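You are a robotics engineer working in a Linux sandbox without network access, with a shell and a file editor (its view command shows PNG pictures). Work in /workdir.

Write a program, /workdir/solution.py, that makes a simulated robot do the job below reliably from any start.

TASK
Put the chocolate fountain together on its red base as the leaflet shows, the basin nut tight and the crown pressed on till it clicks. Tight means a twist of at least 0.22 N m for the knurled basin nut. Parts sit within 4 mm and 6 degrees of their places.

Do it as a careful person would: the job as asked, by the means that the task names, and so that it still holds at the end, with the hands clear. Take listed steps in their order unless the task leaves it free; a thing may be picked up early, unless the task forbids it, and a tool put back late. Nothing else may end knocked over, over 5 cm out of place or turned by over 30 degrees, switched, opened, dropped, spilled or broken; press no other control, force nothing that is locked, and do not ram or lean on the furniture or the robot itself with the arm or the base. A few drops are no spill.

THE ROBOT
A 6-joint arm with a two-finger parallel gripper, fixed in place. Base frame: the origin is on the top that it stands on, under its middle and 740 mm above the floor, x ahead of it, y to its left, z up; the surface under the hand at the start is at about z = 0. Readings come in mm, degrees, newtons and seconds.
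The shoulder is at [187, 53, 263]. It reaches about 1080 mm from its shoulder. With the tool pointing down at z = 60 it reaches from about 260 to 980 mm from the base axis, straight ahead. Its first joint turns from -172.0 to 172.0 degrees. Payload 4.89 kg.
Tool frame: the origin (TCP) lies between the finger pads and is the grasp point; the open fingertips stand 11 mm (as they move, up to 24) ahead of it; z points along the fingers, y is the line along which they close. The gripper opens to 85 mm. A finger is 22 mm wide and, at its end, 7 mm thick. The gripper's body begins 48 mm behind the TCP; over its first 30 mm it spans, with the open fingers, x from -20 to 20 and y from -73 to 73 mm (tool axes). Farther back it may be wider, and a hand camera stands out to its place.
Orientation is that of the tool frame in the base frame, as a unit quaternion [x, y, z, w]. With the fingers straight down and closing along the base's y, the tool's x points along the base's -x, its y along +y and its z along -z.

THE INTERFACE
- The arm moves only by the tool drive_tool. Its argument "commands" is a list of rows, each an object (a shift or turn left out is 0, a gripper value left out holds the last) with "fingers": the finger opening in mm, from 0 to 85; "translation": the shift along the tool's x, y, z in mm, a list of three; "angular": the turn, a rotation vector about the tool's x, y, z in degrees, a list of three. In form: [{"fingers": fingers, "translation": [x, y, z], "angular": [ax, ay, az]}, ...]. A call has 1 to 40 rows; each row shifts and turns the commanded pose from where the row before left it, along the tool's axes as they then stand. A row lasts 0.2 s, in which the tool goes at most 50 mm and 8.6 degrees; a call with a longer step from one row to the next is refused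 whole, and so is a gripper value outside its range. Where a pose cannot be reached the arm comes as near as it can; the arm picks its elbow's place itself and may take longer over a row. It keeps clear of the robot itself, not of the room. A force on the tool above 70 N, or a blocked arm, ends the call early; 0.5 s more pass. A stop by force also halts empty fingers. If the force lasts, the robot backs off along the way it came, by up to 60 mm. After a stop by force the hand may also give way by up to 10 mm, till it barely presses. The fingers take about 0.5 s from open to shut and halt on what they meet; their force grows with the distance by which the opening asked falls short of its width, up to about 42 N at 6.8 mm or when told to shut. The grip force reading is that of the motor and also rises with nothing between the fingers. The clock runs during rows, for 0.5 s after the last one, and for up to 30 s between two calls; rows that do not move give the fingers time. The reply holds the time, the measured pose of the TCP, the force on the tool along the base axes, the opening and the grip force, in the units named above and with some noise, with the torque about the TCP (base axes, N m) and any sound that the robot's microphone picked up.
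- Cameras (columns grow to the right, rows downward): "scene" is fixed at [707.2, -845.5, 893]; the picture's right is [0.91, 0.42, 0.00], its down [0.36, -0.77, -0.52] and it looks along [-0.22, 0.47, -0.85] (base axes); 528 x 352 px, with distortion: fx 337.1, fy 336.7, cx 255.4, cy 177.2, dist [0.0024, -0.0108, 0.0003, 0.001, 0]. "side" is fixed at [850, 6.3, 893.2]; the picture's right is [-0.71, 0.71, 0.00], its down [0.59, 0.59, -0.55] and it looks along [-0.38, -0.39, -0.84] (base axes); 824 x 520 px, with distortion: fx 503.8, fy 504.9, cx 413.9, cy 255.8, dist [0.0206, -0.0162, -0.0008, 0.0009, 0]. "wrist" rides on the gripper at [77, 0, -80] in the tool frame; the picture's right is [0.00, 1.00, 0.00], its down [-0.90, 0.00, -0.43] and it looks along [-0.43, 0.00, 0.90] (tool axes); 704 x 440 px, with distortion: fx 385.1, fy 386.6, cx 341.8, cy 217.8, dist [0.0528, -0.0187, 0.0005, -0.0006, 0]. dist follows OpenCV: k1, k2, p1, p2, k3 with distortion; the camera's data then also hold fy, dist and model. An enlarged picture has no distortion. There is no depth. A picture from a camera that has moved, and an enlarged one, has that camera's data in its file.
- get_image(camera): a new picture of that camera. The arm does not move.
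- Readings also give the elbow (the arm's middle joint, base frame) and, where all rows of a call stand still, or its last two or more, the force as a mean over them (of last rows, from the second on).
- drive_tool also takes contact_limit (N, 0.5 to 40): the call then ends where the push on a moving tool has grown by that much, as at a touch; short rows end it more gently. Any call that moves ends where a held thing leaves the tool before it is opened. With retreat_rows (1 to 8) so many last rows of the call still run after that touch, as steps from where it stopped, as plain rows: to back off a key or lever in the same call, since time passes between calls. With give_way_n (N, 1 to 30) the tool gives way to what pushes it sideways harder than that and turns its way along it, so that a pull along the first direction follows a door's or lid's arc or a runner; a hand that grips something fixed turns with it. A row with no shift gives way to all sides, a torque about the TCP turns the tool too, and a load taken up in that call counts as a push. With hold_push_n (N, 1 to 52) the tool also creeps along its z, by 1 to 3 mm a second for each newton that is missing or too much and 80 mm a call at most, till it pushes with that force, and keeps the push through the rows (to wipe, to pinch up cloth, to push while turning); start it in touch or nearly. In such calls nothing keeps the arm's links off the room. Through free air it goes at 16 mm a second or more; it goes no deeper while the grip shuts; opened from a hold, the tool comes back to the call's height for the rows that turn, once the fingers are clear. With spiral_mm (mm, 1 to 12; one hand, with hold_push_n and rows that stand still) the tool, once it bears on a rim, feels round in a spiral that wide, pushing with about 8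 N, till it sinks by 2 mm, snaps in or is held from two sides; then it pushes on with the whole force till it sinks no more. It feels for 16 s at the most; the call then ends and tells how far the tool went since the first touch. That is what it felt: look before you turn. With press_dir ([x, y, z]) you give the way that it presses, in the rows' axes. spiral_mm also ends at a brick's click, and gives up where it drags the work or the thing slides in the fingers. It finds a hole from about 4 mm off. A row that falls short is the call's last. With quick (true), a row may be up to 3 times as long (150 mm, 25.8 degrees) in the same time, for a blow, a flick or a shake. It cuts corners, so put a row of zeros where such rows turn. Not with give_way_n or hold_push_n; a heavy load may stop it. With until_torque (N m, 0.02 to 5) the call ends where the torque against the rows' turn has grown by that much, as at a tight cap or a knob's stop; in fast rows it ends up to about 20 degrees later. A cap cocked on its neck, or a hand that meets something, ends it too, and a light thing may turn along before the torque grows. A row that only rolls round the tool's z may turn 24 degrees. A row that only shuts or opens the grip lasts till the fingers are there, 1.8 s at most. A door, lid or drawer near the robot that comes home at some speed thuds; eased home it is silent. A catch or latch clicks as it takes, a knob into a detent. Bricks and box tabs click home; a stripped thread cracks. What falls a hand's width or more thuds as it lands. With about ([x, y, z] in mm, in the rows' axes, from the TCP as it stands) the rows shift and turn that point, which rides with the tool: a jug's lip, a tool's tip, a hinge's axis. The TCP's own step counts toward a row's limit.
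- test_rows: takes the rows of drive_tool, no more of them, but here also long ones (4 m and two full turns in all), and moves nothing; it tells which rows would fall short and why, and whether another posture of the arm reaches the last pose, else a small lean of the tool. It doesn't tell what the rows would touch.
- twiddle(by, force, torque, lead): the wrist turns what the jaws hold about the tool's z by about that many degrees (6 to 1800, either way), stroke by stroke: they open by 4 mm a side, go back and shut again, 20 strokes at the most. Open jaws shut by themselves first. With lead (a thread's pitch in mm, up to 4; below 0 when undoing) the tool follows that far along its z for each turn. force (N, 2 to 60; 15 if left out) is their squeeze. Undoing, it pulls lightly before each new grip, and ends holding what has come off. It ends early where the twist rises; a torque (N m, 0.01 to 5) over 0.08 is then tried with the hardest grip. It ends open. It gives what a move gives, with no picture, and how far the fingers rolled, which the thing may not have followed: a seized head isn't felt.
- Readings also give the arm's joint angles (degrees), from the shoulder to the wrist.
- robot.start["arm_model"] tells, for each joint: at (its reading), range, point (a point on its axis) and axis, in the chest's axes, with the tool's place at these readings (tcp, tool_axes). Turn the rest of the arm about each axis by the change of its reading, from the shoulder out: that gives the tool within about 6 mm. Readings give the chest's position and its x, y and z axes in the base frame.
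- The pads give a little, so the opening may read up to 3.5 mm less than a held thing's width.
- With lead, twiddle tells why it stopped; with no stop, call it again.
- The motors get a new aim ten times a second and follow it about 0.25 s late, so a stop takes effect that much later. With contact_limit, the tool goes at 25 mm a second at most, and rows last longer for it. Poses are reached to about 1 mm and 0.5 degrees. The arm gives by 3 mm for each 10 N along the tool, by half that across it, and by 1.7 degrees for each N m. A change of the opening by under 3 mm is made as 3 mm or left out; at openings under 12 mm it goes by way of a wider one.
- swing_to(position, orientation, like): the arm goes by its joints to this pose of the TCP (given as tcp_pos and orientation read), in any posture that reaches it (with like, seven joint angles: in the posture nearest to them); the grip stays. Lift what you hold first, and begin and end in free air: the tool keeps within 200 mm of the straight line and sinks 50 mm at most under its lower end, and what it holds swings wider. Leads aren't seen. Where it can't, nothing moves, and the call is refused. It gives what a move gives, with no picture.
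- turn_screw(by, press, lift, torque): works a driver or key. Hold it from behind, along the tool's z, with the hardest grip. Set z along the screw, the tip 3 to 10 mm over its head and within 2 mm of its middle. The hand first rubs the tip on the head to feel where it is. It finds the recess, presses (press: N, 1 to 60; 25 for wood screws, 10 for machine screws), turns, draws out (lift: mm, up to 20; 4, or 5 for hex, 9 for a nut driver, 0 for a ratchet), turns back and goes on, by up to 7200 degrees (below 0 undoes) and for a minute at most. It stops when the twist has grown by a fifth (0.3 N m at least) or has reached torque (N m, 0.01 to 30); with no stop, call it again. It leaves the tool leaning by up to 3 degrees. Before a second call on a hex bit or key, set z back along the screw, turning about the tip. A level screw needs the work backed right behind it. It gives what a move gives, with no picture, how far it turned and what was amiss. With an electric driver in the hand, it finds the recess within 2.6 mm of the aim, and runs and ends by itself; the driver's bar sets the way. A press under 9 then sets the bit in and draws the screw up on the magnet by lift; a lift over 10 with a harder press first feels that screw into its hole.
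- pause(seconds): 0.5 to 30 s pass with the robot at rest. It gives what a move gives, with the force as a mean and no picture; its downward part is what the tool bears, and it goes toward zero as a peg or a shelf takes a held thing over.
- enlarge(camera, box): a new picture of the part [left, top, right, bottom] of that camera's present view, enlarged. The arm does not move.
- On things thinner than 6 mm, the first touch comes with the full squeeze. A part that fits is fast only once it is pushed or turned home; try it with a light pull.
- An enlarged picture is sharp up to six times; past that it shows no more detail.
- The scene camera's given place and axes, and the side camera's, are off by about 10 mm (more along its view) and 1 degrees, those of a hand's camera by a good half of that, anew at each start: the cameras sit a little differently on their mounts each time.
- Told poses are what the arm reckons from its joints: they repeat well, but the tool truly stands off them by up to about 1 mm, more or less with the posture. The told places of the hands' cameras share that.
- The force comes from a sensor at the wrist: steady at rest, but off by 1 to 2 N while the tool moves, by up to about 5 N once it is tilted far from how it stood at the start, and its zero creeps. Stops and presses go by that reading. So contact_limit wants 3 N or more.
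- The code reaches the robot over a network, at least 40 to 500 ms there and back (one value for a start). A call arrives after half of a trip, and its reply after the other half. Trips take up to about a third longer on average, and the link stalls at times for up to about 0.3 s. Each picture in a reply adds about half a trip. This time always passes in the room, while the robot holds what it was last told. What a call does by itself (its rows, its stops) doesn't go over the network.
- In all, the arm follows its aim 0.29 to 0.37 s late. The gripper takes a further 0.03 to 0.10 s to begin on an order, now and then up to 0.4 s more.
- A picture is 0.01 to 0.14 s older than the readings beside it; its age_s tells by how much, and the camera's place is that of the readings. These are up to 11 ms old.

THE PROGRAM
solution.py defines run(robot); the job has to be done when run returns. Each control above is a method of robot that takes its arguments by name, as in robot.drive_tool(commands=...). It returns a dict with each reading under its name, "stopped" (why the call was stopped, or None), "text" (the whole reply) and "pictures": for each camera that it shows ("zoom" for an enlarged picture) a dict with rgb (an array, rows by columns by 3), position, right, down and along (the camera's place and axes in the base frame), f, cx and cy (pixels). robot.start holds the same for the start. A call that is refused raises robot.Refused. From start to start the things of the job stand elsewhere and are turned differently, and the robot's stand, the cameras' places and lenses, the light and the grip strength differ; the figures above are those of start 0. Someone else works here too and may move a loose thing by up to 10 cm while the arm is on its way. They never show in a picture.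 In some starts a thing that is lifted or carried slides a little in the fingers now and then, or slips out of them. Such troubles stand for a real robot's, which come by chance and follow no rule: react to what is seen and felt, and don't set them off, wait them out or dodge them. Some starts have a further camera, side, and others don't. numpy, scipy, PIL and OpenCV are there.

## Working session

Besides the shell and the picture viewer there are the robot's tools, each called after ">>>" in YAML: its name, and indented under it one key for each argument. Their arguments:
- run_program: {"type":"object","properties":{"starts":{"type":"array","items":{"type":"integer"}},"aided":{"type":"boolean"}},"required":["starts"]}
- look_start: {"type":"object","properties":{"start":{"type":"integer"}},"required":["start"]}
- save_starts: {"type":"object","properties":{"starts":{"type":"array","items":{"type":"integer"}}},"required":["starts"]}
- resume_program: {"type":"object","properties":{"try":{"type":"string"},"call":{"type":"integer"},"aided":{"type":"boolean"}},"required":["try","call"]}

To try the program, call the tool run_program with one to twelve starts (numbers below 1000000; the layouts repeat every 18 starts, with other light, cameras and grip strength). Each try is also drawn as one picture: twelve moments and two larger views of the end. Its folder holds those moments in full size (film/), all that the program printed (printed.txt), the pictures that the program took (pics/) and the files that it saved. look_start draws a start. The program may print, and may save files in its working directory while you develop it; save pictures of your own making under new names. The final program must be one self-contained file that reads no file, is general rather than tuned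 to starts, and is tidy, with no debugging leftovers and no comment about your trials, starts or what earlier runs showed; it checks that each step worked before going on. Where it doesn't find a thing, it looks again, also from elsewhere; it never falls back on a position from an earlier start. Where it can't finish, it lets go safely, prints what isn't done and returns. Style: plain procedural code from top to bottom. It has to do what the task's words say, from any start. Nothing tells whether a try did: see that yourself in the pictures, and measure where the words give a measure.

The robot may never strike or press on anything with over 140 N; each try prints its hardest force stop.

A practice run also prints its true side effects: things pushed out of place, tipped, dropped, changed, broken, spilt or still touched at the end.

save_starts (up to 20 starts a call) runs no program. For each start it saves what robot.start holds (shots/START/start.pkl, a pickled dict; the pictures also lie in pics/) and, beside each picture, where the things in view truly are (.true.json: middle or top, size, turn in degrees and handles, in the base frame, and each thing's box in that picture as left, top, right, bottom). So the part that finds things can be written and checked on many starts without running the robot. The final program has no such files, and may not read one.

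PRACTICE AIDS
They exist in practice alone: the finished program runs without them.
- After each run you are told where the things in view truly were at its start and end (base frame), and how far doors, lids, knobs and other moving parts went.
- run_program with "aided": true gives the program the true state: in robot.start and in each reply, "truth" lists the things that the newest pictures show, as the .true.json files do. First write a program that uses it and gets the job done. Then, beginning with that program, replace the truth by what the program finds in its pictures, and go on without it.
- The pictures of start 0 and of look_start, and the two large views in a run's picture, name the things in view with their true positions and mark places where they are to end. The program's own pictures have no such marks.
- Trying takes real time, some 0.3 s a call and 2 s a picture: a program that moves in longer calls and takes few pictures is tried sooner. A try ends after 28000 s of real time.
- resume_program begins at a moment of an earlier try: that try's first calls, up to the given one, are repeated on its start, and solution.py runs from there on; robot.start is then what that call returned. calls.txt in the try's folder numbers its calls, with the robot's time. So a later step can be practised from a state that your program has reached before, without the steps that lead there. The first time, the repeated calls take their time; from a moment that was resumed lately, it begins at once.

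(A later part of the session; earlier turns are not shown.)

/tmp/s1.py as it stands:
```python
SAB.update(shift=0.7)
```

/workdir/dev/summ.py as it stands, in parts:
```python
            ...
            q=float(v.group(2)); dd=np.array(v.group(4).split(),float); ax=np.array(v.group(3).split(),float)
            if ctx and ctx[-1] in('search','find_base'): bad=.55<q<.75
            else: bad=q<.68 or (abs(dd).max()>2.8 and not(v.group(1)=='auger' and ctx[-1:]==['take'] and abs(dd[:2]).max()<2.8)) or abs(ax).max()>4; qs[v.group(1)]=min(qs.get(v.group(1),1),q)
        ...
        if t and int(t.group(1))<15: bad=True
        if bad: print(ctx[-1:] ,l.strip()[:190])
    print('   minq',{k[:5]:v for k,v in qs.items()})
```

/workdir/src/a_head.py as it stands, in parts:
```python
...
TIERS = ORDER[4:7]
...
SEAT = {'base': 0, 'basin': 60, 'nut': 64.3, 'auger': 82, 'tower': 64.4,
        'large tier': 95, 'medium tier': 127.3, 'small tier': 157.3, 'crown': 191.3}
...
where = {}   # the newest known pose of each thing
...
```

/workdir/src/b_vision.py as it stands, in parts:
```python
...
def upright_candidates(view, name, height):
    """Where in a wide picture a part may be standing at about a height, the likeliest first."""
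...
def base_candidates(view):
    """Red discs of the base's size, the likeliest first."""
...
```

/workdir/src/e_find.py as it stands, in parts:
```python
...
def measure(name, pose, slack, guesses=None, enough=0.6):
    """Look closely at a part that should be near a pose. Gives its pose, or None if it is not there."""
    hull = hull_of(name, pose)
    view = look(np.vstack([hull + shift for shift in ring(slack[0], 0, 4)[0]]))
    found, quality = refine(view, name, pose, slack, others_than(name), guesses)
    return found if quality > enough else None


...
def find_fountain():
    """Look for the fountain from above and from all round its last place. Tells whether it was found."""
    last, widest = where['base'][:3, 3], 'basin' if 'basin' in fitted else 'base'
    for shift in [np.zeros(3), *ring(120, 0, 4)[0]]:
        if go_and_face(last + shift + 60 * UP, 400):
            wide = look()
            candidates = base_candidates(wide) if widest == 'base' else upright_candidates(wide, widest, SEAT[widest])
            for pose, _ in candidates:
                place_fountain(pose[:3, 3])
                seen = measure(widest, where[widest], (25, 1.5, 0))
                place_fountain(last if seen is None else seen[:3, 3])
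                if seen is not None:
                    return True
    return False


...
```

```bash
cd /workdir && python3 dev/summ.py 20 | cut -c1-175
```

```text
===== 020_start22 ['The fountain is assembled.']
['find_base'] 23.2  v4 base q 0.64 [ 496.  -407.6   -9.5] ax [ 0. -0.] yaw 0 d [ 9.  -4.1 -9.5] | true [496.0, -412.0] z [0.0, 95.0] tilt 0 yaw 124.0
['find_base'] 23.2  v5 base q 0.67 [ 499.4 -410.    -9. ] ax [ 0. -0.] yaw 0 d [12.4 -6.5 -9. ] | true [496.0, -412.0] z [0.0, 95.0] tilt 0 yaw 124.0
['take'] 73.9   v26 basin q 0.96 [ 517.5 -717.    37. ] ax [ 0.1 -1.1] yaw -0 d [ 2.9 -0.2 -1. ] | true [517.0, -717.0] z [35.0, 74.0] tilt 1 yaw 93.0
[] 73.9  SABOTAGE shift [55.3 41.3  0. ]
['line_up'] 80.8   v28 base q 0.17 [ 545.2 -367.8    1.6] ax [-0. -0.] yaw -151 d [-6.   2.9  1.6] | true [496.0, -412.0] z [0.0, 95.0] tilt 0 yaw 124.0
['find_fountain'] 80.8   find_fountain
['find_fountain'] 87.7    v31 base q 0.47 [ 495.2 -411.9   -0.6] ax [0. 0.] yaw -151 d [  8.4 -23.5  -0.6] | true [496.0, -412.0] z [0.0, 95.0] tilt 0 yaw 124.0
['find_fountain'] 94.1    v34 base q 0.72 [ 495.6 -412.5   -0.1] ax [-0.  0.] yaw -151 d [  0.6 -10.9  -0.1] | true [496.0, -412.0] z [0.0, 95.0] tilt 0 yaw 124.0
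['line_up'] 94.1   = find_fountain True
[] 94.1  = line_up False
[] 95.8  v35 basin q 0.92 [ 364.3 -341.1  270.7] ax [-26.  -25.3] yaw -36 d [-0.7  1.9 -4.1] | true [356.0, -349.0] z [205.0, 363.0] tilt 39 yaw 64.0
[] 142.3  SABOTAGE shift [ -9.3 -13.3   0. ]
['line_up'] 148.1   v49 basin q 0.24 [ 491.6 -416.7   59. ] ax [-0.1 -0.1] yaw 136 d [ 4.8  8.7 -1. ] | true [496.0, -412.0] z [60.0, 95.0] tilt 0 yaw 62.0
['find_fountain'] 148.1   find_fountain
['line_up'] 152.1   = find_fountain True
[] 152.1  = line_up False
[] 153.9  v52 nut q 0.95 [ 510.3 -382.6  327.2] ax [-4.9 -8.2] yaw 30 d [0.5 0.7 0.2] | true [509.0, -384.0] z [322.0, 348.0] tilt 10 yaw 126.0
[] 378.6  SABOTAGE shift [71.5 31.2  0. ]
['line_up'] 386.5   v68 nut q 0.07 [ 566.8 -379.6   64.8] ax [-0. -0.] yaw -161 d [0.1 0.1 0.5] | true [495.0, -411.0] z [64.0, 81.0] tilt 0 yaw 152.0
['find_fountain'] 386.5   find_fountain
['line_up'] 390.8   = find_fountain True
[] 390.8  = line_up False
[] 392.6  v71 auger q 0.84 [ 566.9 -441.3  256. ] ax [ 0. 10.] yaw 120 d [ 0.3 -0.3  0.7] | true [566.0, -432.0] z [254.0, 367.0] tilt 10 yaw 120.0
[] 432.3  SABOTAGE shift [  3.9 -56.2   0. ]
['line_up'] 439.0   v83 nut q 0.00 [ 499.1 -466.8   64.3] ax [0. 0.] yaw 10 d [0. 0. 0.] | true [495.0, -411.0] z [64.0, 81.0] tilt 0 yaw 152.0
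['find_fountain'] 439.0   find_fountain
['find_fountain'] 442.4    v85 basin q 0.15 [ 525.5 -227.4   60.4] ax [-0. -0.] yaw 10 d [6.6 0.7 0.4] | true [495.0, -410.0] z [60.0, 95.0] tilt 0 yaw 62.0
['find_fountain'] 442.4    v86 basin q 0.15 [ 380.  -240.9   61.7] ax [-0. -0.] yaw 10 d [26.7 -0.3  1.7] | true [495.0, -410.0] z [60.0, 95.0] tilt 0 yaw 62.0
['line_up'] 442.4   = find_fountain True
[] 442.4  = line_up False
[] 445.0  v88 tower q 0.96 [ 433.  -467.4  221.3] ax [9.5 0.1] yaw -15 d [-0.2 -0.2  0.3] | true [444.0, -467.0] z [216.0, 359.0] tilt 9 yaw 75.0
['search'] 475.5   UNSEEN small tier 0
[] 492.5  SABOTAGE shift [33.2 46.1  0. ]
['line_up'] 499.6   v101 tower q 0.09 [ 518.6 -370.    65.1] ax [0.2 0.2] yaw 170 d [-9.9 -5.6  0.7] | true [495.0, -411.0] z [64.0, 199.0] tilt 0 yaw 85.0
['find_fountain'] 499.6   find_fountain
['find_fountain'] 502.8    v103 basin q 0.09 [ 364.  -238.3   59.7] ax [-0.  0.] yaw 170 d [ 0.2  0.  -0.3] | true [495.0, -410.0] z [60.0, 95.0] tilt 0 yaw 62.0
['line_up'] 502.8   = find_fountain True
[] 502.8  = line_up False
[] 505.1  v105 large tier q 0.98 [ 512.8 -392.7  313.8] ax [-12.1 -20.8] yaw -2 d [ 0.6 -0.2  0.2] | true [509.0, -398.0] z [278.0, 376.0] tilt 25 yaw 92.0
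[] 595.6  SABOTAGE shift [-50.6  17.4   0. ]
['line_up'] 602.7   v126 tower q 0.15 [ 445.2 -393.8   64.8] ax [-0.1  0.1] yaw 63 d [-0.1 -0.5  0.4] | true [495.0, -411.0] z [64.0, 199.0] tilt 0 yaw 85.0
['find_fountain'] 602.7   find_fountain
['find_fountain'] 606.0    v128 basin q 0.13 [ 384.1 -233.3   59.4] ax [-0. -0.] yaw 63 d [35.6  4.1 -0.6] | true [495.0, -410.0] z [60.0, 95.0] tilt 0 yaw 62.0
['find_fountain'] 606.0    v129 basin q 0.30 [ 527.  -344.3   62.1] ax [0. 0.] yaw 63 d [-7.5 -9.3  2.1] | true [495.0, -410.0] z [60.0, 95.0] tilt 0 yaw 62.0
['find_fountain'] 606.0    v130 basin q 0.13 [ 515.8 -351.9   59.6] ax [-0.  0.] yaw 63 d [11.1 17.5 -0.4] | true [495.0, -410.0] z [60.0, 95.0] tilt 0 yaw 62.0
['find_fountain'] 606.0    v131 basin q 0.33 [ 526.9 -344.1   62. ] ax [0. 0.] yaw 63 d [-16.3   1.1   2. ] | true [495.0, -410.0] z [60.0, 95.0] tilt 0 yaw 62.0
['find_fountain'] 610.6    v133 basin q 0.53 [ 496.4 -409.7   59. ] ax [ 0. -0.] yaw 63 d [ -9.4 -16.1  -1. ] | true [495.0, -410.0] z [60.0, 95.0] tilt 0 yaw 62.0
['find_fountain'] 610.6    v134 basin q 0.12 [ 364.4 -236.9   59.9] ax [ 0. -0.] yaw 63 d [ 1.1  0.9 -0.1] | true [495.0, -410.0] z [60.0, 95.0] tilt 0 yaw 62.0
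['find_fountain'] 610.6    v135 basin q 0.45 [ 496.9 -409.6   58.5] ax [ 0. -0.] yaw 63 d [36.4  0.2 -1.5] | true [495.0, -410.0] z [60.0, 95.0] tilt 0 yaw 62.0
['find_fountain'] 610.6    v136 basin q 0.32 [ 646.9 -344.3   62. ] ax [-0.  0.] yaw 63 d [-14.1   2.1   2. ] | true [495.0, -410.0] z [60.0, 95.0] tilt 0 yaw 62.0
['find_fountain'] 615.3    v138 basin q 0.00 [ 348.9 -222.9   60. ] ax [0. 0.] yaw 63 d [0. 0. 0.] | true [495.0, -410.0] z [60.0, 95.0] tilt 0 yaw 62.0
['line_up'] 615.3   = find_fountain True
[] 615.3  = line_up False
[] 617.5  v140 small tier q 0.98 [ 417.9 -289.2  312. ] ax [-21.2 -12. ] yaw -33 d [-0.3 -0.3  0.2] | true [412.0, -292.0] z [289.0, 361.0] tilt 25 yaw 62.0
[] 657.5  SABOTAGE shift [-13.4  37.7   0. ]
['line_up'] 663.3   v151 tower q 0.16 [ 475.8 -372.6   64.4] ax [0. 0.] yaw -172 d [-6.2  0.9  0. ] | true [495.0, -411.0] z [64.0, 199.0] tilt 0 yaw 85.0
['find_fountain'] 663.3   find_fountain
['find_fountain'] 666.4    v153 basin q 0.53 [ 496.1 -409.5   58. ] ax [0. 0.] yaw -172 d [ -3.2 -27.7  -2. ] | true [495.0, -410.0] z [60.0, 95.0] tilt 0 yaw 62.0
['find_fountain'] 666.4    v154 basin q 0.37 [ 482.8 -279.4   57.5] ax [0. 0.] yaw -172 d [ 1.1  3.3 -2.5] | true [495.0, -410.0] z [60.0, 95.0] tilt 0 yaw 62.0
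['find_fountain'] 666.4    v155 basin q 0.76 [ 496.1 -409.5   58.1] ax [0. 0.] yaw -172 d [ 7.4  3.1 -1.9] | true [495.0, -410.0] z [60.0, 95.0] tilt 0 yaw 62.0
['line_up'] 666.4   = find_fountain True
[] 666.4  = line_up False
[] 669.0  v156 crown q 0.98 [ 481.7 -422.9  325.9] ax [-0.   9.9] yaw 45 d [0.3 0.  0.1] | true [481.0, -421.0] z [320.0, 352.0] tilt 10 yaw -111.0
   minq {'basin': 0.0, 'base': 0.17, 'nut': 0.0, 'auger': 0.84, 'tower': 0.09, 'large': 0.95, 'mediu': 0.88, 'small': 0.93, 'crown': 0.93}
===== 020_start30 ['The fountain is assembled.']
['search'] 90.8   UNSEEN tower 0
['search'] 90.8   UNSEEN auger 0
[] 110.3  SABOTAGE shift [ 28.2 -78.5   0. ]
['line_up'] 115.4   v37 basin q 0.10 [ 551.5 -463.8   58.8] ax [-0.1  0.2] yaw 151 d [-2.2 -7.6 -1.2] | true [527.0, -379.0] z [60.0, 95.0] tilt 0 yaw 90.0
['find_fountain'] 115.4   find_fountain
['line_up'] 119.0   = find_fountain True
[] 119.0  = line_up False
[] 120.4  v40 nut q 0.97 [ 595.5 -431.8  326.7] ax [-8.3 -4.5] yaw -16 d [-1.7 -0.1  0.1] | true [595.0, -433.0] z [321.0, 348.0] tilt 10 yaw 75.0
[] 345.9  SABOTAGE shift [-38.1 -32.4   0. ]
['line_up'] 352.5   v58 nut q 0.07 [ 490.3 -407.    66.7] ax [-0.2 -0. ] yaw 89 d [ 4.5 -0.5  2.4] | true [524.0, -374.0] z [64.0, 81.0] tilt 0 yaw 19.0
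['find_fountain'] 352.5   find_fountain
['line_up'] 356.3   = find_fountain True
[] 356.3  = line_up False
[] 357.7  v61 auger q 0.83 [ 455.1 -457.7  255.6] ax [4.9 8.1] yaw 96 d [-0.2  1.2 -2.2] | true [460.0, -450.0] z [254.0, 367.0] tilt 9 yaw 91.0
[] 393.4  SABOTAGE shift [-58.3 -29.5   0. ]
['line_up'] 400.1   v73 nut q 0.09 [ 465.4 -403.2   64.5] ax [0. 0.] yaw -52 d [ 0.1 -0.1  0.2] | true [524.0, -374.0] z [64.0, 81.0] tilt 0 yaw 19.0
['find_fountain'] 400.1   find_fountain
['find_fountain'] 403.1    v75 basin q 0.18 [ 517.9 -188.3   57.6] ax [0. 0.] yaw -52 d [ 6.2  5.4 -2.4] | true [524.0, -375.0] z [60.0, 95.0] tilt 0 yaw 87.0
['find_fountain'] 403.1    v76 basin q 0.21 [525.3 -64.   61.9] ax [-0.  0.] yaw -52 d [-16.3   2.4   1.9] | true [524.0, -375.0] z [60.0, 95.0] tilt 0 yaw 87.0
['find_fountain'] 403.1    v77 basin q 0.16 [ 384.4 -181.    61.3] ax [-0.  0.] yaw -52 d [-3.  32.9  1.3] | true [524.0, -375.0] z [60.0, 95.0] tilt 0 yaw 87.0
['find_fountain'] 403.1    v78 basin q 0.16 [ 520.8 -208.1   59.7] ax [-0. -0.] yaw -52 d [36.4  5.3 -0.3] | true [524.0, -375.0] z [60.0, 95.0] tilt 0 yaw 87.0
['line_up'] 407.5   = find_fountain True
[] 407.5  = line_up False
[] 408.9  v81 tower q 0.98 [ 518.5 -403.3  221.9] ax [10.3  0. ] yaw -16 d [0.1 0.3 0.2] | true [531.0, -404.0] z [216.0, 360.0] tilt 10 yaw 75.0
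['slide_on'] 432.2   >> stopped in row 5: it sank and bears again, or is held from two sides; the commanded pose is now the measured o {'the tool went since the first touch': 
[] 547.4  SABOTAGE shift [ 31.5 -90.4   0. ]
['line_up'] 554.8   v117 tower q 0.06 [ 554.  -464.    64.6] ax [ 0. -0.] yaw 61 d [-0.2 -0.2  0.2] | true [524.0, -374.0] z [64.0, 199.0] tilt 0 yaw 68.0
['find_fountain'] 554.8   find_fountain
['find_fountain'] 557.7    v119 basin q 0.00 [ 399.6 -227.7   60. ] ax [0. 0.] yaw 61 d [0. 0. 0.] | true [524.0, -375.0] z [60.0, 95.0] tilt 0 yaw 87.0
['line_up'] 557.7   = find_fountain True
[] 557.7  = line_up False
[] 559.4  v121 small tier q 0.94 [ 527.4 -478.5  311.9] ax [-21.5 -12.7] yaw -46 d [ 0.1  0.5 -0.2] | true [523.0, -482.0] z [292.0, 358.0] tilt 26 yaw 41.0
[] 596.6  SABOTAGE shift [ -8.5 -13.9   0. ]
['line_up'] 602.0   v133 tower q 0.27 [ 517.8 -385.5   67.1] ax [0.2 0.1] yaw 105 d [3.4 1.7 2.7] | true [524.0, -374.0] z [64.0, 199.0] tilt 0 yaw 68.0
['find_fountain'] 602.0   find_fountain
['find_fountain'] 604.6    v135 basin q 0.19 [ 569.9 -268.    60.9] ax [ 0. -0.] yaw 105 d [-0.3  0.5  0.9] | true [524.0, -375.0] z [60.0, 95.0] tilt 0 yaw 87.0
['find_fountain'] 604.6    v136 basin q 0.22 [ 589.  -278.6   60.2] ax [0. 0.] yaw 105 d [0.3 0.1 0.2] | true [524.0, -375.0] z [60.0, 95.0] tilt 0 yaw 87.0
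['find_fountain'] 604.6    v137 basin q 0.56 [ 524.7 -373.8   59.2] ax [ 0. -0.] yaw 105 d [31.7 -6.5 -0.8] | true [524.0, -375.0] z [60.0, 95.0] tilt 0 yaw 87.0
['find_fountain'] 604.6    v138 basin q 0.65 [ 524.7 -373.7   59.1] ax [ 0. -0.] yaw 105 d [ 0.5  1.7 -0.9] | true [524.0, -375.0] z [60.0, 95.0] tilt 0 yaw 87.0
['line_up'] 604.6   = find_fountain True
[] 604.6  = line_up False
[] 606.8  v139 crown q 0.96 [ 490.2 -427.9  325.4] ax [5.  8.2] yaw 15 d [ 0.   0.8 -0.3] | true [492.0, -427.0] z [319.0, 352.0] tilt 10 yaw -87.0
   minq {'basin': 0.0, 'base': 0.88, 'nut': 0.07, 'auger': 0.68, 'tower': 0.06, 'large': 0.93, 'mediu': 0.93, 'small': 0.89, 'crown': 0.94}
===== 020_start31 ['The fountain is assembled.']
[] 63.8  SABOTAGE shift [82.1 53.   0. ]
['line_up'] 70.3   v25 base q 0.20 [702.   56.8   1.4] ax [-0.2 -0. ] yaw 108 d [ 1.4 -4.8  1.4] | true [619.0, 9.0] z [0.0, 95.0] tilt 0 yaw -87.0
['find_fountain'] 70.3   find_fountain
['find_fountain'] 73.7    v27 base q 0.91 [618.3   8.6   0.3] ax [0. 0.] yaw 108 d [-11.7  -8.9   0.3] | true [619.0, 9.0] z [0.0, 95.0] tilt 0 yaw -87.0
['line_up'] 73.7   = find_fountain True
[] 73.7  = line_up False
[] 75.1  v28 basin q 0.92 [640.2 105.5 276.6] ax [ 7.6 34.5] yaw 27 d [0.1 0.  0.1] | true [643.0, 116.0] z [221.0, 360.0] tilt 38 yaw 83.0
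[] 115.7  SABOTAGE shift [-66.4 -54.9   0. ]
['line_up'] 119.8   v41 basin q 0.07 [556.3 -44.5  58.9] ax [ 0.3 -0.1] yaw 27 d [ 4.4  1.8 -1.1] | true [618.0, 9.0] z [60.0, 95.0] tilt 0 yaw 82.0
['find_fountain'] 119.8   find_fountain
['line_up'] 123.4   = find_fountain True
[] 123.4  = line_up False
[] 124.9  v44 nut q 0.98 [576.3 -89.5 327.1] ax [-4.8  8.3] yaw 44 d [-0.4  0.1  0.1] | true [576.0, -89.0] z [322.0, 348.0] tilt 10 yaw 90.0
[] 343.1  SABOTAGE shift [-32.6   7.7   0. ]
['line_up'] 349.4   v61 nut q 0.12 [576.6  23.5  66.2] ax [-0.2  0. ] yaw -161 d [-8.   6.4  1.9] | true [617.0, 9.0] z [64.0, 81.0] tilt 0 yaw 80.0
['find_fountain'] 349.4   find_fountain
['line_up'] 353.0   = find_fountain True
[] 353.0  = line_up False
[] 354.4  v64 auger q 0.77 [585.2 -45.2 255.9] ax [ 0.2 10. ] yaw 122 d [-0.2  0.2  0. ] | true [586.0, -36.0] z [254.0, 367.0] tilt 10 yaw 121.0
[] 389.7  SABOTAGE shift [  2.3 -23.6   0. ]
['line_up'] 395.9   v76 nut q 0.07 [617.8  -4.7  66. ] ax [ 0.  -0.2] yaw -10 d [-1.   9.5  1.7] | true [617.0, 9.0] z [64.0, 81.0] tilt 0 yaw 80.0
['find_fountain'] 395.9   find_fountain
['find_fountain'] 398.5    v78 basin q 0.26 [768.6 247.6  60.4] ax [0. 0.] yaw -10 d [-1.4  2.3  0.4] | true [617.0, 9.0] z [60.0, 95.0] tilt 0 yaw 82.0
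['find_fountain'] 398.5    v79 basin q 0.16 [750.8 105.5  61.6] ax [ 0. -0.] yaw -10 d [-18.7  24.2   1.6] | true [617.0, 9.0] z [60.0, 95.0] tilt 0 yaw 82.0
['find_fountain'] 398.5    v80 basin q 0.12 [699.1 150.6  59.7] ax [ 0. -0.] yaw -10 d [ 9.1  1.6 -0.3] | true [617.0, 9.0] z [60.0, 95.0] tilt 0 yaw 82.0
['find_fountain'] 398.5    v81 basin q 0.15 [778.   94.2  56.4] ax [0. 0.] yaw -10 d [ 2.3  2.  -3.6] | true [617.0, 9.0] z [60.0, 95.0] tilt 0 yaw 82.0
['find_fountain'] 402.2    v83 basin q 0.10 [906.8 186.9  61.1] ax [ 0. -0.] yaw -10 d [-7.4 18.   1.1] | true [617.0, 9.0] z [60.0, 95.0] tilt 0 yaw 82.0
['line_up'] 402.2   = find_fountain True
[] 402.2  = line_up False
[] 403.8  v85 tower q 0.99 [772.1 -73.  222. ] ax [-4.9  8.7] yaw 74 d [-0.5 -0.  -0.2] | true [767.0, -63.0] z [217.0, 359.0] tilt 10 yaw 121.0
['slide_on'] 433.2   >> stopped in row 5: it sank and bears again, or is held from two sides; the commanded pose is now the measured o {'the tool went since the first touch': 
[] 504.2  SABOTAGE shift [-6.8 16.3  0. ]
['line_up'] 509.9   v109 tower q 0.14 [612.9  16.8  63.8] ax [ 0.1 -0. ] yaw 24 d [ 3.5 -8.3 -0.6] | true [617.0, 9.0] z [64.0, 199.0] tilt 0 yaw 109.0
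['find_fountain'] 509.9   find_fountain
['find_fountain'] 512.7    v111 basin q 0.17 [675.6 158.3  59.8] ax [0. 0.] yaw 24 d [-0.   0.1 -0.2] | true [617.0, 9.0] z [60.0, 95.0] tilt 0 yaw 82.0
['find_fountain'] 512.7    v112 basin q 0.33 [668.  123.9  60. ] ax [-0. -0.] yaw 24 d [-10.3 -21.2   0. ] | true [617.0, 9.0] z [60.0, 95.0] tilt 0 yaw 82.0
['find_fountain'] 512.7    v113 basin q 0.30 [656.1 116.4  61.9] ax [-0.  0.] yaw 24 d [ 9.6 -7.8  1.9] | true [617.0, 9.0] z [60.0, 95.0] tilt 0 yaw 82.0
['line_up'] 512.7   = find_fountain True
[] 512.7  = line_up False
[] 514.7  v115 medium tier q 0.95 [593.7  -4.3 312.6] ax [-12.  -20.7] yaw -30 d [-0.2 -0.  -0.1] | true [591.0, -9.0] z [283.0, 368.0] tilt 25 yaw -163.0
[] 554.6  SABOTAGE shift [-80.6 -34.    0. ]
['line_up'] 562.0   v126 tower q 0.15 [524.2 -25.1  65.4] ax [ 0.1 -0.1] yaw -51 d [-11.8  -0.    1. ] | true [617.0, 9.0] z [64.0, 199.0] tilt 0 yaw 108.0
['find_fountain'] 562.0   find_fountain
['find_fountain'] 565.2    v128 basin q 0.53 [616.3   8.6  59.7] ax [-0. -0.] yaw -51 d [ 15.  -32.9  -0.3] | true [617.0, 9.0] z [60.0, 95.0] tilt 0 yaw 82.0
['find_fountain'] 565.2    v129 basin q 0.35 [585.   80.7  57.6] ax [-0. -0.] yaw -51 d [ -7.9 -10.   -2.4] | true [617.0, 9.0] z [60.0, 95.0] tilt 0 yaw 82.0
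['find_fountain'] 565.2    v130 basin q 0.20 [613.5  48.8  59.1] ax [-0.  0.] yaw -51 d [ 0.6  0.4 -0.9] | true [617.0, 9.0] z [60.0, 95.0] tilt 0 yaw 82.0
['find_fountain'] 565.2    v131 basin q 0.28 [584.5  80.7  57.8] ax [0. 0.] yaw -51 d [-0.5 -0.5 -2.2] | true [617.0, 9.0] z [60.0, 95.0] tilt 0 yaw 82.0
['line_up'] 568.4   = find_fountain True
[] 568.4  = line_up False
[] 569.8  v134 small tier q 0.96 [640.1 -53.1 311.5] ax [-12.5 -21.2] yaw -72 d [-0.1  0.1  0.1] | true [637.0, -59.0] z [292.0, 357.0] tilt 25 yaw -134.0
[] 604.6  SABOTAGE shift [43.2 42.4  0. ]
['line_up'] 609.1   v145 tower q 0.11 [660.1  51.6  64.2] ax [ 0. -0.] yaw -139 d [ 0.2  0.3 -0.2] | true [617.0, 9.0] z [64.0, 199.0] tilt 0 yaw 108.0
['find_fountain'] 609.1   find_fountain
['find_fountain'] 611.7    v147 basin q 0.65 [616.3   9.   60.4] ax [ 0. -0.] yaw -139 d [ -3.2 -25.5   0.4] | true [617.0, 9.0] z [60.0, 95.0] tilt 0 yaw 82.0
['line_up'] 611.7   = find_fountain True
[] 611.7  = line_up False
[] 613.0  v148 crown q 0.97 [636.    9.1 324.6] ax [4.7 8.2] yaw 30 d [-0.2  0.2 -0.3] | true [637.0, 10.0] z [319.0, 351.0] tilt 9 yaw 79.0
   minq {'basin': 0.07, 'base': 0.2, 'nut': 0.07, 'auger': 0.77, 'tower': 0.11, 'large': 0.94, 'mediu': 0.95, 'small': 0.94, 'crown': 0.95}
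===== 020_start35 ['The fountain is assembled.']
['find_base'] 24.6  v2 base q 0.69 [ 375.  -467.1    6.9] ax [0. 0.] yaw -0 d [ 5.1 -2.2  6.9] | true [327.0, -509.0] z [0.0, 95.0] tilt 0 yaw 80.0
['take'] 122.5   v44 basin q 0.91 [ 426.7 -735.    34.5] ax [-0.7  0.5] yaw 0 d [-1.5  3.2 -3. ] | true [427.0, -736.0] z [34.0, 71.0] tilt 1 yaw 93.0
[] 122.5  SABOTAGE shift [ 58.4 -37.8   0. ]
['line_up'] 129.0   v45 basin q 0.91 [ 408.8 -529.1  116. ] ax [-0.3  0.2] yaw -13 d [-3.   0.1 -3.1] | true [409.0, -531.0] z [116.0, 152.0] tilt 0 yaw 80.0
['line_up'] 129.0   v46 base q 0.20 [ 432.4 -500.8   -2.1] ax [-0.2  0.1] yaw -118 d [-0.4  6.7 -2.1] | true [327.0, -509.0] z [0.0, 95.0] tilt 0 yaw 80.0
['find_fountain'] 129.0   find_fountain
['find_fountain'] 142.7    v51 base q 0.94 [ 326.7 -507.9    0.2] ax [-0.  0.] yaw -118 d [-9.8 -5.3  0.2] | true [327.0, -509.0] z [0.0, 95.0] tilt 0 yaw 80.0
['line_up'] 142.7   = find_fountain True
[] 142.7  = line_up False
[] 144.9  v52 basin q 0.86 [ 267.8 -446.1  268.9] ax [-34.4  -5.2] yaw -41 d [-1.  -0.5 -1. ] | true [257.0, -449.0] z [196.0, 369.0] tilt 37 yaw 63.0
[] 201.4  SABOTAGE shift [41.8 70.3  0. ]
['line_up'] 207.5   v68 basin q 0.00 [ 369.4 -437.5   60. ] ax [0. 0.] yaw 1 d [0. 0. 0.] | true [327.0, -509.0] z [60.0, 95.0] tilt 0 yaw 60.0
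['find_fountain'] 207.5   find_fountain
['line_up'] 212.0   = find_fountain True
[] 212.0  = line_up False
[] 214.3  v71 nut q 0.90 [ 412.5 -462.1  326.8] ax [-8.4  5. ] yaw 31 d [ 0.5  1.5 -0.3] | true [411.0, -462.0] z [322.0, 348.0] tilt 10 yaw 125.0
['screw_nut'] 241.0   v75 nut q 0.88 [ 327.3 -507.5   76.4] ax [ 0.  -0.1] yaw 32 d [ 0.1  1.9 -4.3] | true [327.0, -509.0] z [76.0, 93.0] tilt 0 yaw 127.0
['slide_on'] 534.0   >> stopped in row 5: it sank and bears again, or is held from two sides; the commanded pose is now the measured o {'the tool went since the first touch': 
[] 566.8  SABOTAGE shift [31.7 42.8  0. ]
['line_up'] 574.2   v112 tower q 0.10 [ 358.8 -462.6   65.9] ax [-0.   0.1] yaw -62 d [ 0.1 -0.6  1.5] | true [327.0, -506.0] z [64.0, 199.0] tilt 0 yaw 55.0
['find_fountain'] 574.2   find_fountain
['line_up'] 577.9   = find_fountain True
[] 577.9  = line_up False
[] 580.3  v115 large tier q 0.95 [ 328.7 -479.   312.3] ax [-21.3 -11.6] yaw -18 d [ 0.5  0.1 -0. ] | true [323.0, -483.0] z [275.0, 376.0] tilt 25 yaw 77.0
['search'] 612.2   UNSEEN small tier 0
[] 632.4  SABOTAGE shift [ 37.4 -33.7   0. ]
['line_up'] 639.4   v128 tower q 0.12 [ 357.  -539.5   66.9] ax [-0.4  0.1] yaw -139 d [-6.9 -1.1  2.5] | true [326.0, -506.0] z [64.0, 199.0] tilt 0 yaw 55.0
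['find_fountain'] 639.4   find_fountain
['find_fountain'] 643.1    v130 basin q 0.00 [ 295.6 -341.7   60. ] ax [0. 0.] yaw -139 d [0. 0. 0.] | true [327.0, -507.0] z [60.0, 95.0] tilt 0 yaw 60.0
['line_up'] 643.1   = find_fountain True
[] 643.1  = line_up False
[] 646.0  v132 medium tier q 0.97 [ 334.3 -555.2  311.6] ax [-21.  -11.9] yaw -18 d [ 0.3 -0.2  0.1] | true [329.0, -559.0] z [282.0, 367.0] tilt 25 yaw -116.0
[] 693.8  SABOTAGE shift [35.8 20.6  0. ]
['line_up'] 701.5   v144 tower q 0.09 [ 359.6 -493.4   65.1] ax [-0.2 -0.2] yaw 100 d [-2.6 -9.3  0.7] | true [326.0, -506.0] z [64.0, 199.0] tilt 0 yaw 55.0
['find_fountain'] 701.5   find_fountain
['find_fountain'] 705.3    v146 basin q 0.00 [ 290.9 -332.6   60. ] ax [0. 0.] yaw 100 d [0. 0. 0.] | true [327.0, -507.0] z [60.0, 95.0] tilt 0 yaw 60.0
['find_fountain'] 705.3    v147 basin q 0.52 [ 327.9 -506.1   58.1] ax [ 0. -0.] yaw 100 d [29.6 -1.  -1.9] | true [327.0, -507.0] z [60.0, 95.0] tilt 0 yaw 60.0
['find_fountain'] 705.3    v148 basin q 0.67 [ 327.6 -506.1   58.5] ax [0. 0.] yaw 100 d [-1.1 -1.  -1.5] | true [327.0, -507.0] z [60.0, 95.0] tilt 0 yaw 60.0
['line_up'] 705.3   = find_fountain True
[] 705.3  = line_up False
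[] 708.7  v149 small tier q 0.95 [ 338.  -498.8  308. ] ax [-22.9 -12.9] yaw -33 d [ 4.5  1.9 -3.5] | true [332.0, -503.0] z [286.0, 356.0] tilt 27 yaw -74.0
   minq {'basin': 0.0, 'base': 0.2, 'nut': 0.77, 'auger': 0.75, 'tower': 0.09, 'large': 0.92, 'mediu': 0.81, 'small': 0.92, 'crown': 0.92}
```

```bash
cd /workdir && for r in 019_start28 019_start34 020_start30 020_start31 020_start35 019_start29; do sed -n '/fit_part tower/,/= fit_part/p' runs/$r/log.txt | tac | sed -n '1,/ line_up tower/p' | tac | grep -v "travel\|find_on\|fit_part" | sed 's/the force on the tool changed.*{}//; s/it sank and.*first touch//' | cut -c1-150; echo; done
```

```text
 394.0  line_up tower 0
 400.8   v64 tower q 0.98 [ 439.9 -464.8  215.9] ax [-0.1  0.2] yaw -24 d [-0.3 -0.3  0. ] | true [440.0, -465.0] z [215.0, 351.0] tilt 0 yaw 71.0
 400.8   v65 nut q 0.77 [ 410.7 -460.2   63.2] ax [-0.1 -0. ] yaw 81 d [-0.3  0.2 -1.1] | true [411.0, -461.0] z [64.0, 81.0] tilt 0 yaw 112.0
 404.6   v66 tower q 0.97 [ 410.8 -459.   196.5] ax [-0.1 -0.3] yaw -24 d [-0.2  0.  -0.2] | true [411.0, -460.0] z [196.0, 332.0] tilt 0 yaw 66.0
 407.3   v67 tower q 0.97 [ 410.8 -459.   196.5] ax [-0.1 -0.3] yaw -24 d [-0.3 -0.  -0.1] | true [411.0, -460.0] z [196.0, 331.0] tilt 0 yaw 66.0
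 410.0   v68 tower q 0.97 [ 410.4 -460.8  197.2] ax [0.1 0.4] yaw -24 d [-0.3 -0.3  0. ] | true [411.0, -461.0] z [197.0, 332.0] tilt 1 yaw 66.0
 410.0  = line_up True
 410.0  slide_on tower
 421.7   >> stopped in row 10:  [411.6, -462.0, 214.7] F [1.1, -0.6, 0.4] gap 30.8
 423.0   >> stopped in row 3:  [411.6, -462.2, 214.6] F [1.0, -0.6, 0.8] gap 30.8
 428.8   >> stopped in row 5: ': [0.6, 1.2, -16.8]} [412.2, -460.8, 197.8] F [1.1, -0.2, 0.7] gap 30.8
 430.0   >> stopped in row 3:  [412.1, -460.9, 197.8] F [1.1, -0.2, 1.8] gap 30.8
 430.0  = slide_on True
 435.4   v69 tower q 0.94 [ 409.8 -460.2   64.6] ax [ 0.2 -0.1] yaw -24 d [-0.9  0.   0.2] | true [411.0, -461.0] z [64.0, 199.0] tilt 0 yaw 66.0

 393.3  line_up tower 0
 399.8   v72 tower q 0.97 [ 480.5 -397.5  216.6] ax [-0.1 -0. ] yaw -16 d [ 0.  -0.1  0.3] | true [480.0, -397.0] z [216.0, 351.0] tilt 0 yaw 72.0
 399.8   v73 nut q 0.91 [ 450.7 -404.2   63.7] ax [-0.1 -0.2] yaw 29 d [-0.  -0.2 -0.6] | true [450.0, -404.0] z [64.0, 81.0] tilt 0 yaw 90.0
 403.3   v74 tower q 0.98 [ 451.3 -404.1  196.8] ax [-0.1 -0. ] yaw -16 d [-0.   0.1 -0.1] | true [451.0, -404.0] z [196.0, 332.0] tilt 0 yaw 72.0
 403.3  = line_up True
 403.3  slide_on tower
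 414.8   >> stopped in row 9:  [450.6, -404.3, 214.4] F [0.2, -0.6, 0.1] gap 32.0
 415.9   >> stopped in row 3:  [450.7, -404.5, 214.3] F [0.1, -0.1, 0.4] gap 32.0
 424.2   >> stopped in row 5: ': [-0.8, 1.5, -17.1]} [450.0, -403.1, 197.4] F [0.0, -0.2, 0.2] gap 32.0
 425.4   >> stopped in row 3:  [450.1, -403.6, 197.2] F [0.0, -0.8, 0.3] gap 32.0
 425.4  = slide_on True
 430.5   v75 tower q 0.96 [ 450.1 -403.7   64.9] ax [0. 0.] yaw -16 d [-0.6  0.6  0.5] | true [450.0, -404.0] z [64.0, 199.0] tilt 0 yaw 71.0

 408.9  line_up tower 0
 411.9   v82 tower q 0.98 [ 552.8 -378.8  217.1] ax [0.3 0.4] yaw -22 d [-0. -0. -0.] | true [554.0, -379.0] z [217.0, 352.0] tilt 0 yaw 68.0
 411.9   v83 nut q 0.88 [ 523.6 -373.5   63.1] ax [-0.  -0.2] yaw -52 d [-0.2  0.9 -1.2] | true [524.0, -374.0] z [64.0, 81.0] tilt 0 yaw 19.0
 415.3   v84 tower q 0.98 [ 523.8 -373.9  197.1] ax [-0.1  0.1] yaw -22 d [-0.1 -0.2 -0. ] | true [525.0, -374.0] z [197.0, 332.0] tilt 0 yaw 68.0
 415.3  = line_up True
 415.3  slide_on tower
 426.7   >> stopped in row 10:  [524.7, -373.4, 214.6] F [0.2, -0.2, 1.4] gap 30.8
 427.9   >> stopped in row 4:  [525.1, -373.5, 214.5] F [1.1, -0.2, 1.1] gap 30.8
 432.2   >> stopped in row 5: ': [-0.9, 0.0, -16.4]} [524.5, -373.6, 198.0] F [0.1, 0.4, 0.8] gap 30.8
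 433.4   >> stopped in row 3:  [524.5, -373.6, 198.0] F [-0.3, 0.2, 1.1] gap 30.8
 433.4  = slide_on True
 438.3   v85 tower q 0.93 [ 522.5 -373.    64.3] ax [ 0.1 -0. ] yaw -22 d [-1.2  0.6 -0.2] | true [524.0, -374.0] z [64.0, 199.0] tilt 0 yaw 68.0

 403.8  line_up tower 0
 407.5   v86 tower q 0.96 [606.8  37.5 217.3] ax [-0.2  0.1] yaw 65 d [-0.4  0.   0.1] | true [607.0, 38.0] z [217.0, 352.0] tilt 0 yaw 111.0
 407.5   v87 nut q 0.89 [616.6   9.1  63.4] ax [-0. -0.] yaw -10 d [-0.   0.  -0.9] | true [617.0, 9.0] z [64.0, 81.0] tilt 0 yaw 80.0
 410.7   v88 tower q 0.99 [616.2   9.7 196.9] ax [ 0.3 -0.4] yaw 65 d [-0.3 -0.1  0.1] | true [617.0, 9.0] z [196.0, 332.0] tilt 1 yaw 111.0
 410.7  = line_up True
 410.7  slide_on tower
 421.9   >> stopped in row 9:  [617.5, 8.9, 214.5] F [0.1, 0.8, 0.8] gap 32.0
 423.1   >> stopped in row 3:  [617.7, 9.0, 214.5] F [-0.1, 0.8, 1.1] gap 32.0
 433.2   >> stopped in row 5: ': [-0.4, -1.9, -18.2]} [617.4, 7.1, 196.3] F [0.1, 0.8, 0.8] gap 32.0
 434.3   >> stopped in row 3:  [617.4, 7.1, 196.1] F [0.4, 0.3, 0.6] gap 32.0
 434.3  = slide_on True
 439.3   v89 tower q 0.95 [616.6   8.3  64.3] ax [-0.1  0.1] yaw 64 d [ 0.  -0.8 -0.1] | true [617.0, 9.0] z [64.0, 199.0] tilt 0 yaw 110.0

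 503.4  line_up tower 0
 510.4   v99 tower q 0.98 [ 347.1 -524.6  216.9] ax [0.1 0.1] yaw -41 d [-0.4  0.1  0. ] | true [347.0, -526.0] z [216.0, 352.0] tilt 0 yaw 55.0
 510.4   v100 nut q 0.77 [ 327.  -504.8   63.5] ax [0.1 0.1] yaw 79 d [ 1.6  0.6 -0.8] | true [326.0, -507.0] z [64.0, 81.0] tilt 0 yaw 118.0
 514.7   v101 tower q 0.98 [ 327.3 -504.9  196.8] ax [0. 0.] yaw -41 d [-0.6  0.2 -0. ] | true [327.0, -506.0] z [196.0, 332.0] tilt 0 yaw 54.0
 514.7  = line_up True
 514.7  slide_on tower
 526.9   >> stopped in row 10:  [328.0, -506.3, 214.7] F [-0.1, -0.7, 0.8] gap 31.6
 528.3   >> stopped in row 3:  [328.4, -506.7, 214.5] F [0.2, -0.5, 1.6] gap 31.6
 534.0   >> stopped in row 5: ': [-1.6, 0.8, -16.5]} [326.9, -506.0, 198.1] F [-0.6, -0.3, 1.0] gap 31.6
 535.3   >> stopped in row 3:  [326.8, -506.1, 198.1] F [-0.6, -0.3, 1.9] gap 31.6
 535.3  = slide_on True
 541.0   v102 tower q 0.88 [ 326.3 -503.8   64.5] ax [ 0.  -0.3] yaw -42 d [-0.8  1.  -0.1] | true [327.0, -506.0] z [64.0, 199.0] tilt 0 yaw 55.0

 389.8  line_up tower 0
 396.6   v64 tower q 0.95 [ 482.6 -400.8  216.4] ax [-0.   0.2] yaw -10 d [0.2 0.2 0.3] | true [484.0, -400.0] z [216.0, 351.0] tilt 0 yaw 74.0
 396.6   v65 nut q 0.86 [ 455.4 -409.7   63.7] ax [-0.1  0. ] yaw 35 d [ 0.4  0.5 -0.6] | true [456.0, -410.0] z [64.0, 81.0] tilt 0 yaw 73.0
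 400.4   v66 tower q 0.95 [ 454.7 -409.1  197. ] ax [ 0.3 -0.2] yaw -10 d [0.1 0.7 0.5] | true [456.0, -409.0] z [196.0, 332.0] tilt 0 yaw 74.0
 400.4  = line_up True
 400.4  slide_on tower
 413.5   >> stopped in row 16:  [456.2, -409.9, 197.8] F [0.5, -0.2, 1.6] gap 31.6
 413.5  = slide_on True
 418.8   v67 tower q 0.92 [ 455.  -409.4   64.9] ax [-0.  -0.2] yaw -10 d [-0.3  0.3  0.5] | true [456.0, -409.0] z [64.0, 199.0] tilt 0 yaw 74.0
```

```bash
cd /workdir && python3 - <<'EOF'
p='/workdir/src/e_find.py'; s=open(p).read()
s=s.replace('''    last, widest = where['base'][:3, 3], 'basin' if 'basin' in fitted else 'base'
''','''    last, guide = where['base'][:3, 3], [name for name in fitted if name in ('base', 'basin', *TIERS)][-1]
''').replace('''            candidates = base_candidates(wide) if widest == 'base' else upright_candidates(wide, widest, SEAT[widest])
            for pose, _ in candidates:
''','''            for pose, _ in base_candidates(wide) if guide == 'base' else upright_candidates(wide, guide, SEAT[guide]):
''').replace("seen = measure(widest, where[widest], (25, 1.5, 0))","seen = measure(guide, where[guide], (25, 1.5, 0))")
open(p,'w').write(s)
p='/workdir/dev/summ.py'; s=open(p).read()
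s=s.replace("if ctx and ctx[-1] in('search','find_base'): bad=.55<q<.75","if ctx and ctx[-1] in('search','find_base','find_fountain'): bad=.58<q<.72 and ctx[-1]=='search'\n            elif not ctx: bad=q<.68")
s=s.replace("if bad: print(ctx[-1:] ,l.strip()[:190])","if 'SABOTAGE shift' in l or 'UNSEEN' in l or w=='find_fountain' and 'False' not in l or '= set_down' in l: bad=False\n        if bad: print(re.sub(r' +',' ',(ctx[-1][:7] if ctx else '-')+' '+l.strip()).replace('; the commanded pose is now the measured o','')[:170])")
open(p,'w').write(s)
EOF
echo "SAB.update(drop=0.45)" > /tmp/s1.py; dev/build.sh dev/sab.py /tmp/s1.py; awk 'length>120{print FILENAME": "FNR}' src/*.py
```

```text
1366 solution.py
```

>>> run_program:
  starts: [19,20,21]
  aided: true

```text
start 19: the program ran to its end; ended at 679 s after 356 calls; force stops 0; side effects: none; picture: runs/021_start19/film.png
truly, at the start (base frame, mm): fountain base middle [495.0, -376.0, 48.0], turned 18.0 degrees; fountain basin middle [540.0, -662.0, 22.0], turned 92.0 degrees; fountain auger middle [402.0, -661.0, 59.0], turned 92.0 degrees; fountain tower middle [410.0, -746.0, 72.0], turned 92.0 degrees; large fountain tier middle [400.0, -19.0, 19.0], turned 161.0 degrees; medium fountain tier middle [537.0, -130.0, 19.0], turned 87.0 degrees; small fountain tier middle [559.0, 4.0, 19.0], turned 87.0 degrees; knurled basin nut middle [408.0, -581.0, 13.0], turned 92.0 degrees; fountain crown middle [413.0, -164.0, 15.0], turned 177.0 degrees; tier draining tray middle [471.0, -61.0, 6.0], turned 87.0 degrees; chocolate fountain leaflet middle [175.0, -379.0, 133.0], turned 83.0 degrees
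truly, at the end (base frame, mm): fountain base middle [493.0, -373.0, 48.0], turned 17.0 degrees; fountain basin middle [494.0, -374.0, 78.0], turned 118.0 degrees; fountain auger middle [493.0, -373.0, 137.0], turned 107.0 degrees; fountain tower middle [494.0, -374.0, 132.0], turned 77.0 degrees; large fountain tier middle [493.0, -374.0, 110.0], turned 148.0 degrees; medium fountain tier middle [494.0, -374.0, 142.0], turned 78.0 degrees; small fountain tier middle [494.0, -374.0, 172.0], turned 58.0 degrees; knurled basin nut middle [493.0, -373.0, 72.0], turned 111.0 degrees; fountain crown middle [494.0, -374.0, 202.0], turned 141.0 degrees
The fountain is assembled.

start 20: the program ran to its end; ended at 779 s after 358 calls; force stops 0; side effects: none; picture: runs/021_start20/film.png
truly, at the start (base frame, mm): fountain base middle [468.0, -451.0, 48.0], turned -14.0 degrees; fountain basin middle [525.0, -697.0, 22.0], turned 99.0 degrees; fountain auger middle [388.0, -715.0, 59.0], turned 99.0 degrees; fountain tower middle [408.0, -798.0, 72.0], turned 99.0 degrees; large fountain tier middle [445.0, -105.0, 19.0], turned 89.0 degrees; medium fountain tier middle [573.0, -227.0, 19.0], turned 89.0 degrees; small fountain tier middle [590.0, -92.0, 19.0], turned 89.0 degrees; knurled basin nut middle [383.0, -634.0, 13.0], turned 99.0 degrees; fountain crown middle [405.0, -247.0, 15.0], turned -168.0 degrees; tier draining tray middle [504.0, -161.0, 6.0], turned 89.0 degrees; chocolate fountain leaflet middle [179.0, -414.0, 133.0], turned 99.0 degrees
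truly, at the end (base frame, mm): fountain base middle [468.0, -449.0, 48.0], turned -16.0 degrees; fountain basin middle [467.0, -450.0, 78.0], turned 79.0 degrees; fountain auger middle [468.0, -449.0, 137.0], turned 74.0 degrees; fountain tower middle [468.0, -450.0, 132.0], turned 83.0 degrees; large fountain tier middle [468.0, -450.0, 110.0], turned 73.0 degrees; medium fountain tier middle [468.0, -450.0, 142.0], turned 73.0 degrees; small fountain tier middle [468.0, -450.0, 172.0], turned -128.0 degrees; knurled basin nut middle [468.0, -449.0, 72.0], turned 94.0 degrees; fountain crown middle [468.0, -450.0, 202.0], turned -139.0 degrees; chocolate fountain leaflet middle [179.0, -414.0, 133.0], turned 99.0 degrees; basin draining tray middle [486.0, -704.0, 7.0], turned 99.0 degrees
The fountain is assembled.

start 21: the program ran to its end; ended at 1050 s after 433 calls; force stops 0; side effects: none; picture: runs/021_start21/film.png
truly, at the start (base frame, mm): fountain base middle [395.0, -401.0, 48.0], turned 86.0 degrees; fountain basin middle [467.0, -696.0, 22.0], turned 94.0 degrees; fountain auger middle [329.0, -701.0, 59.0], turned 94.0 degrees; fountain tower middle [341.0, -785.0, 72.0], turned 94.0 degrees; large fountain tier middle [353.0, -50.0, 19.0], turned 97.0 degrees; medium fountain tier middle [497.0, -153.0, 19.0], turned 97.0 degrees; small fountain tier middle [475.0, -44.0, 19.0], turned 107.0 degrees; knurled basin nut middle [331.0, -621.0, 13.0], turned 94.0 degrees; fountain crown middle [403.0, -205.0, 15.0], turned 133.0 degrees; tier draining tray middle [420.0, -97.0, 6.0], turned 97.0 degrees
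truly, at the end (base frame, mm): fountain base middle [394.0, -399.0, 48.0], turned 86.0 degrees; fountain basin middle [395.0, -399.0, 78.0], turned 49.0 degrees; fountain auger middle [394.0, -400.0, 137.0], turned -92.0 degrees; fountain tower middle [395.0, -399.0, 132.0], turned 151.0 degrees; large fountain tier middle [395.0, -399.0, 110.0], turned 49.0 degrees; medium fountain tier middle [395.0, -399.0, 142.0], turned 49.0 degrees; small fountain tier middle [395.0, -399.0, 172.0], turned 39.0 degrees; knurled basin nut middle [394.0, -399.0, 72.0], turned 65.0 degrees; fountain crown middle [395.0, -399.0, 202.0], turned 116.0 degrees; chocolate fountain leaflet middle [114.0, -448.0, 133.0], turned 98.0 degrees
The fountain is assembled.
```

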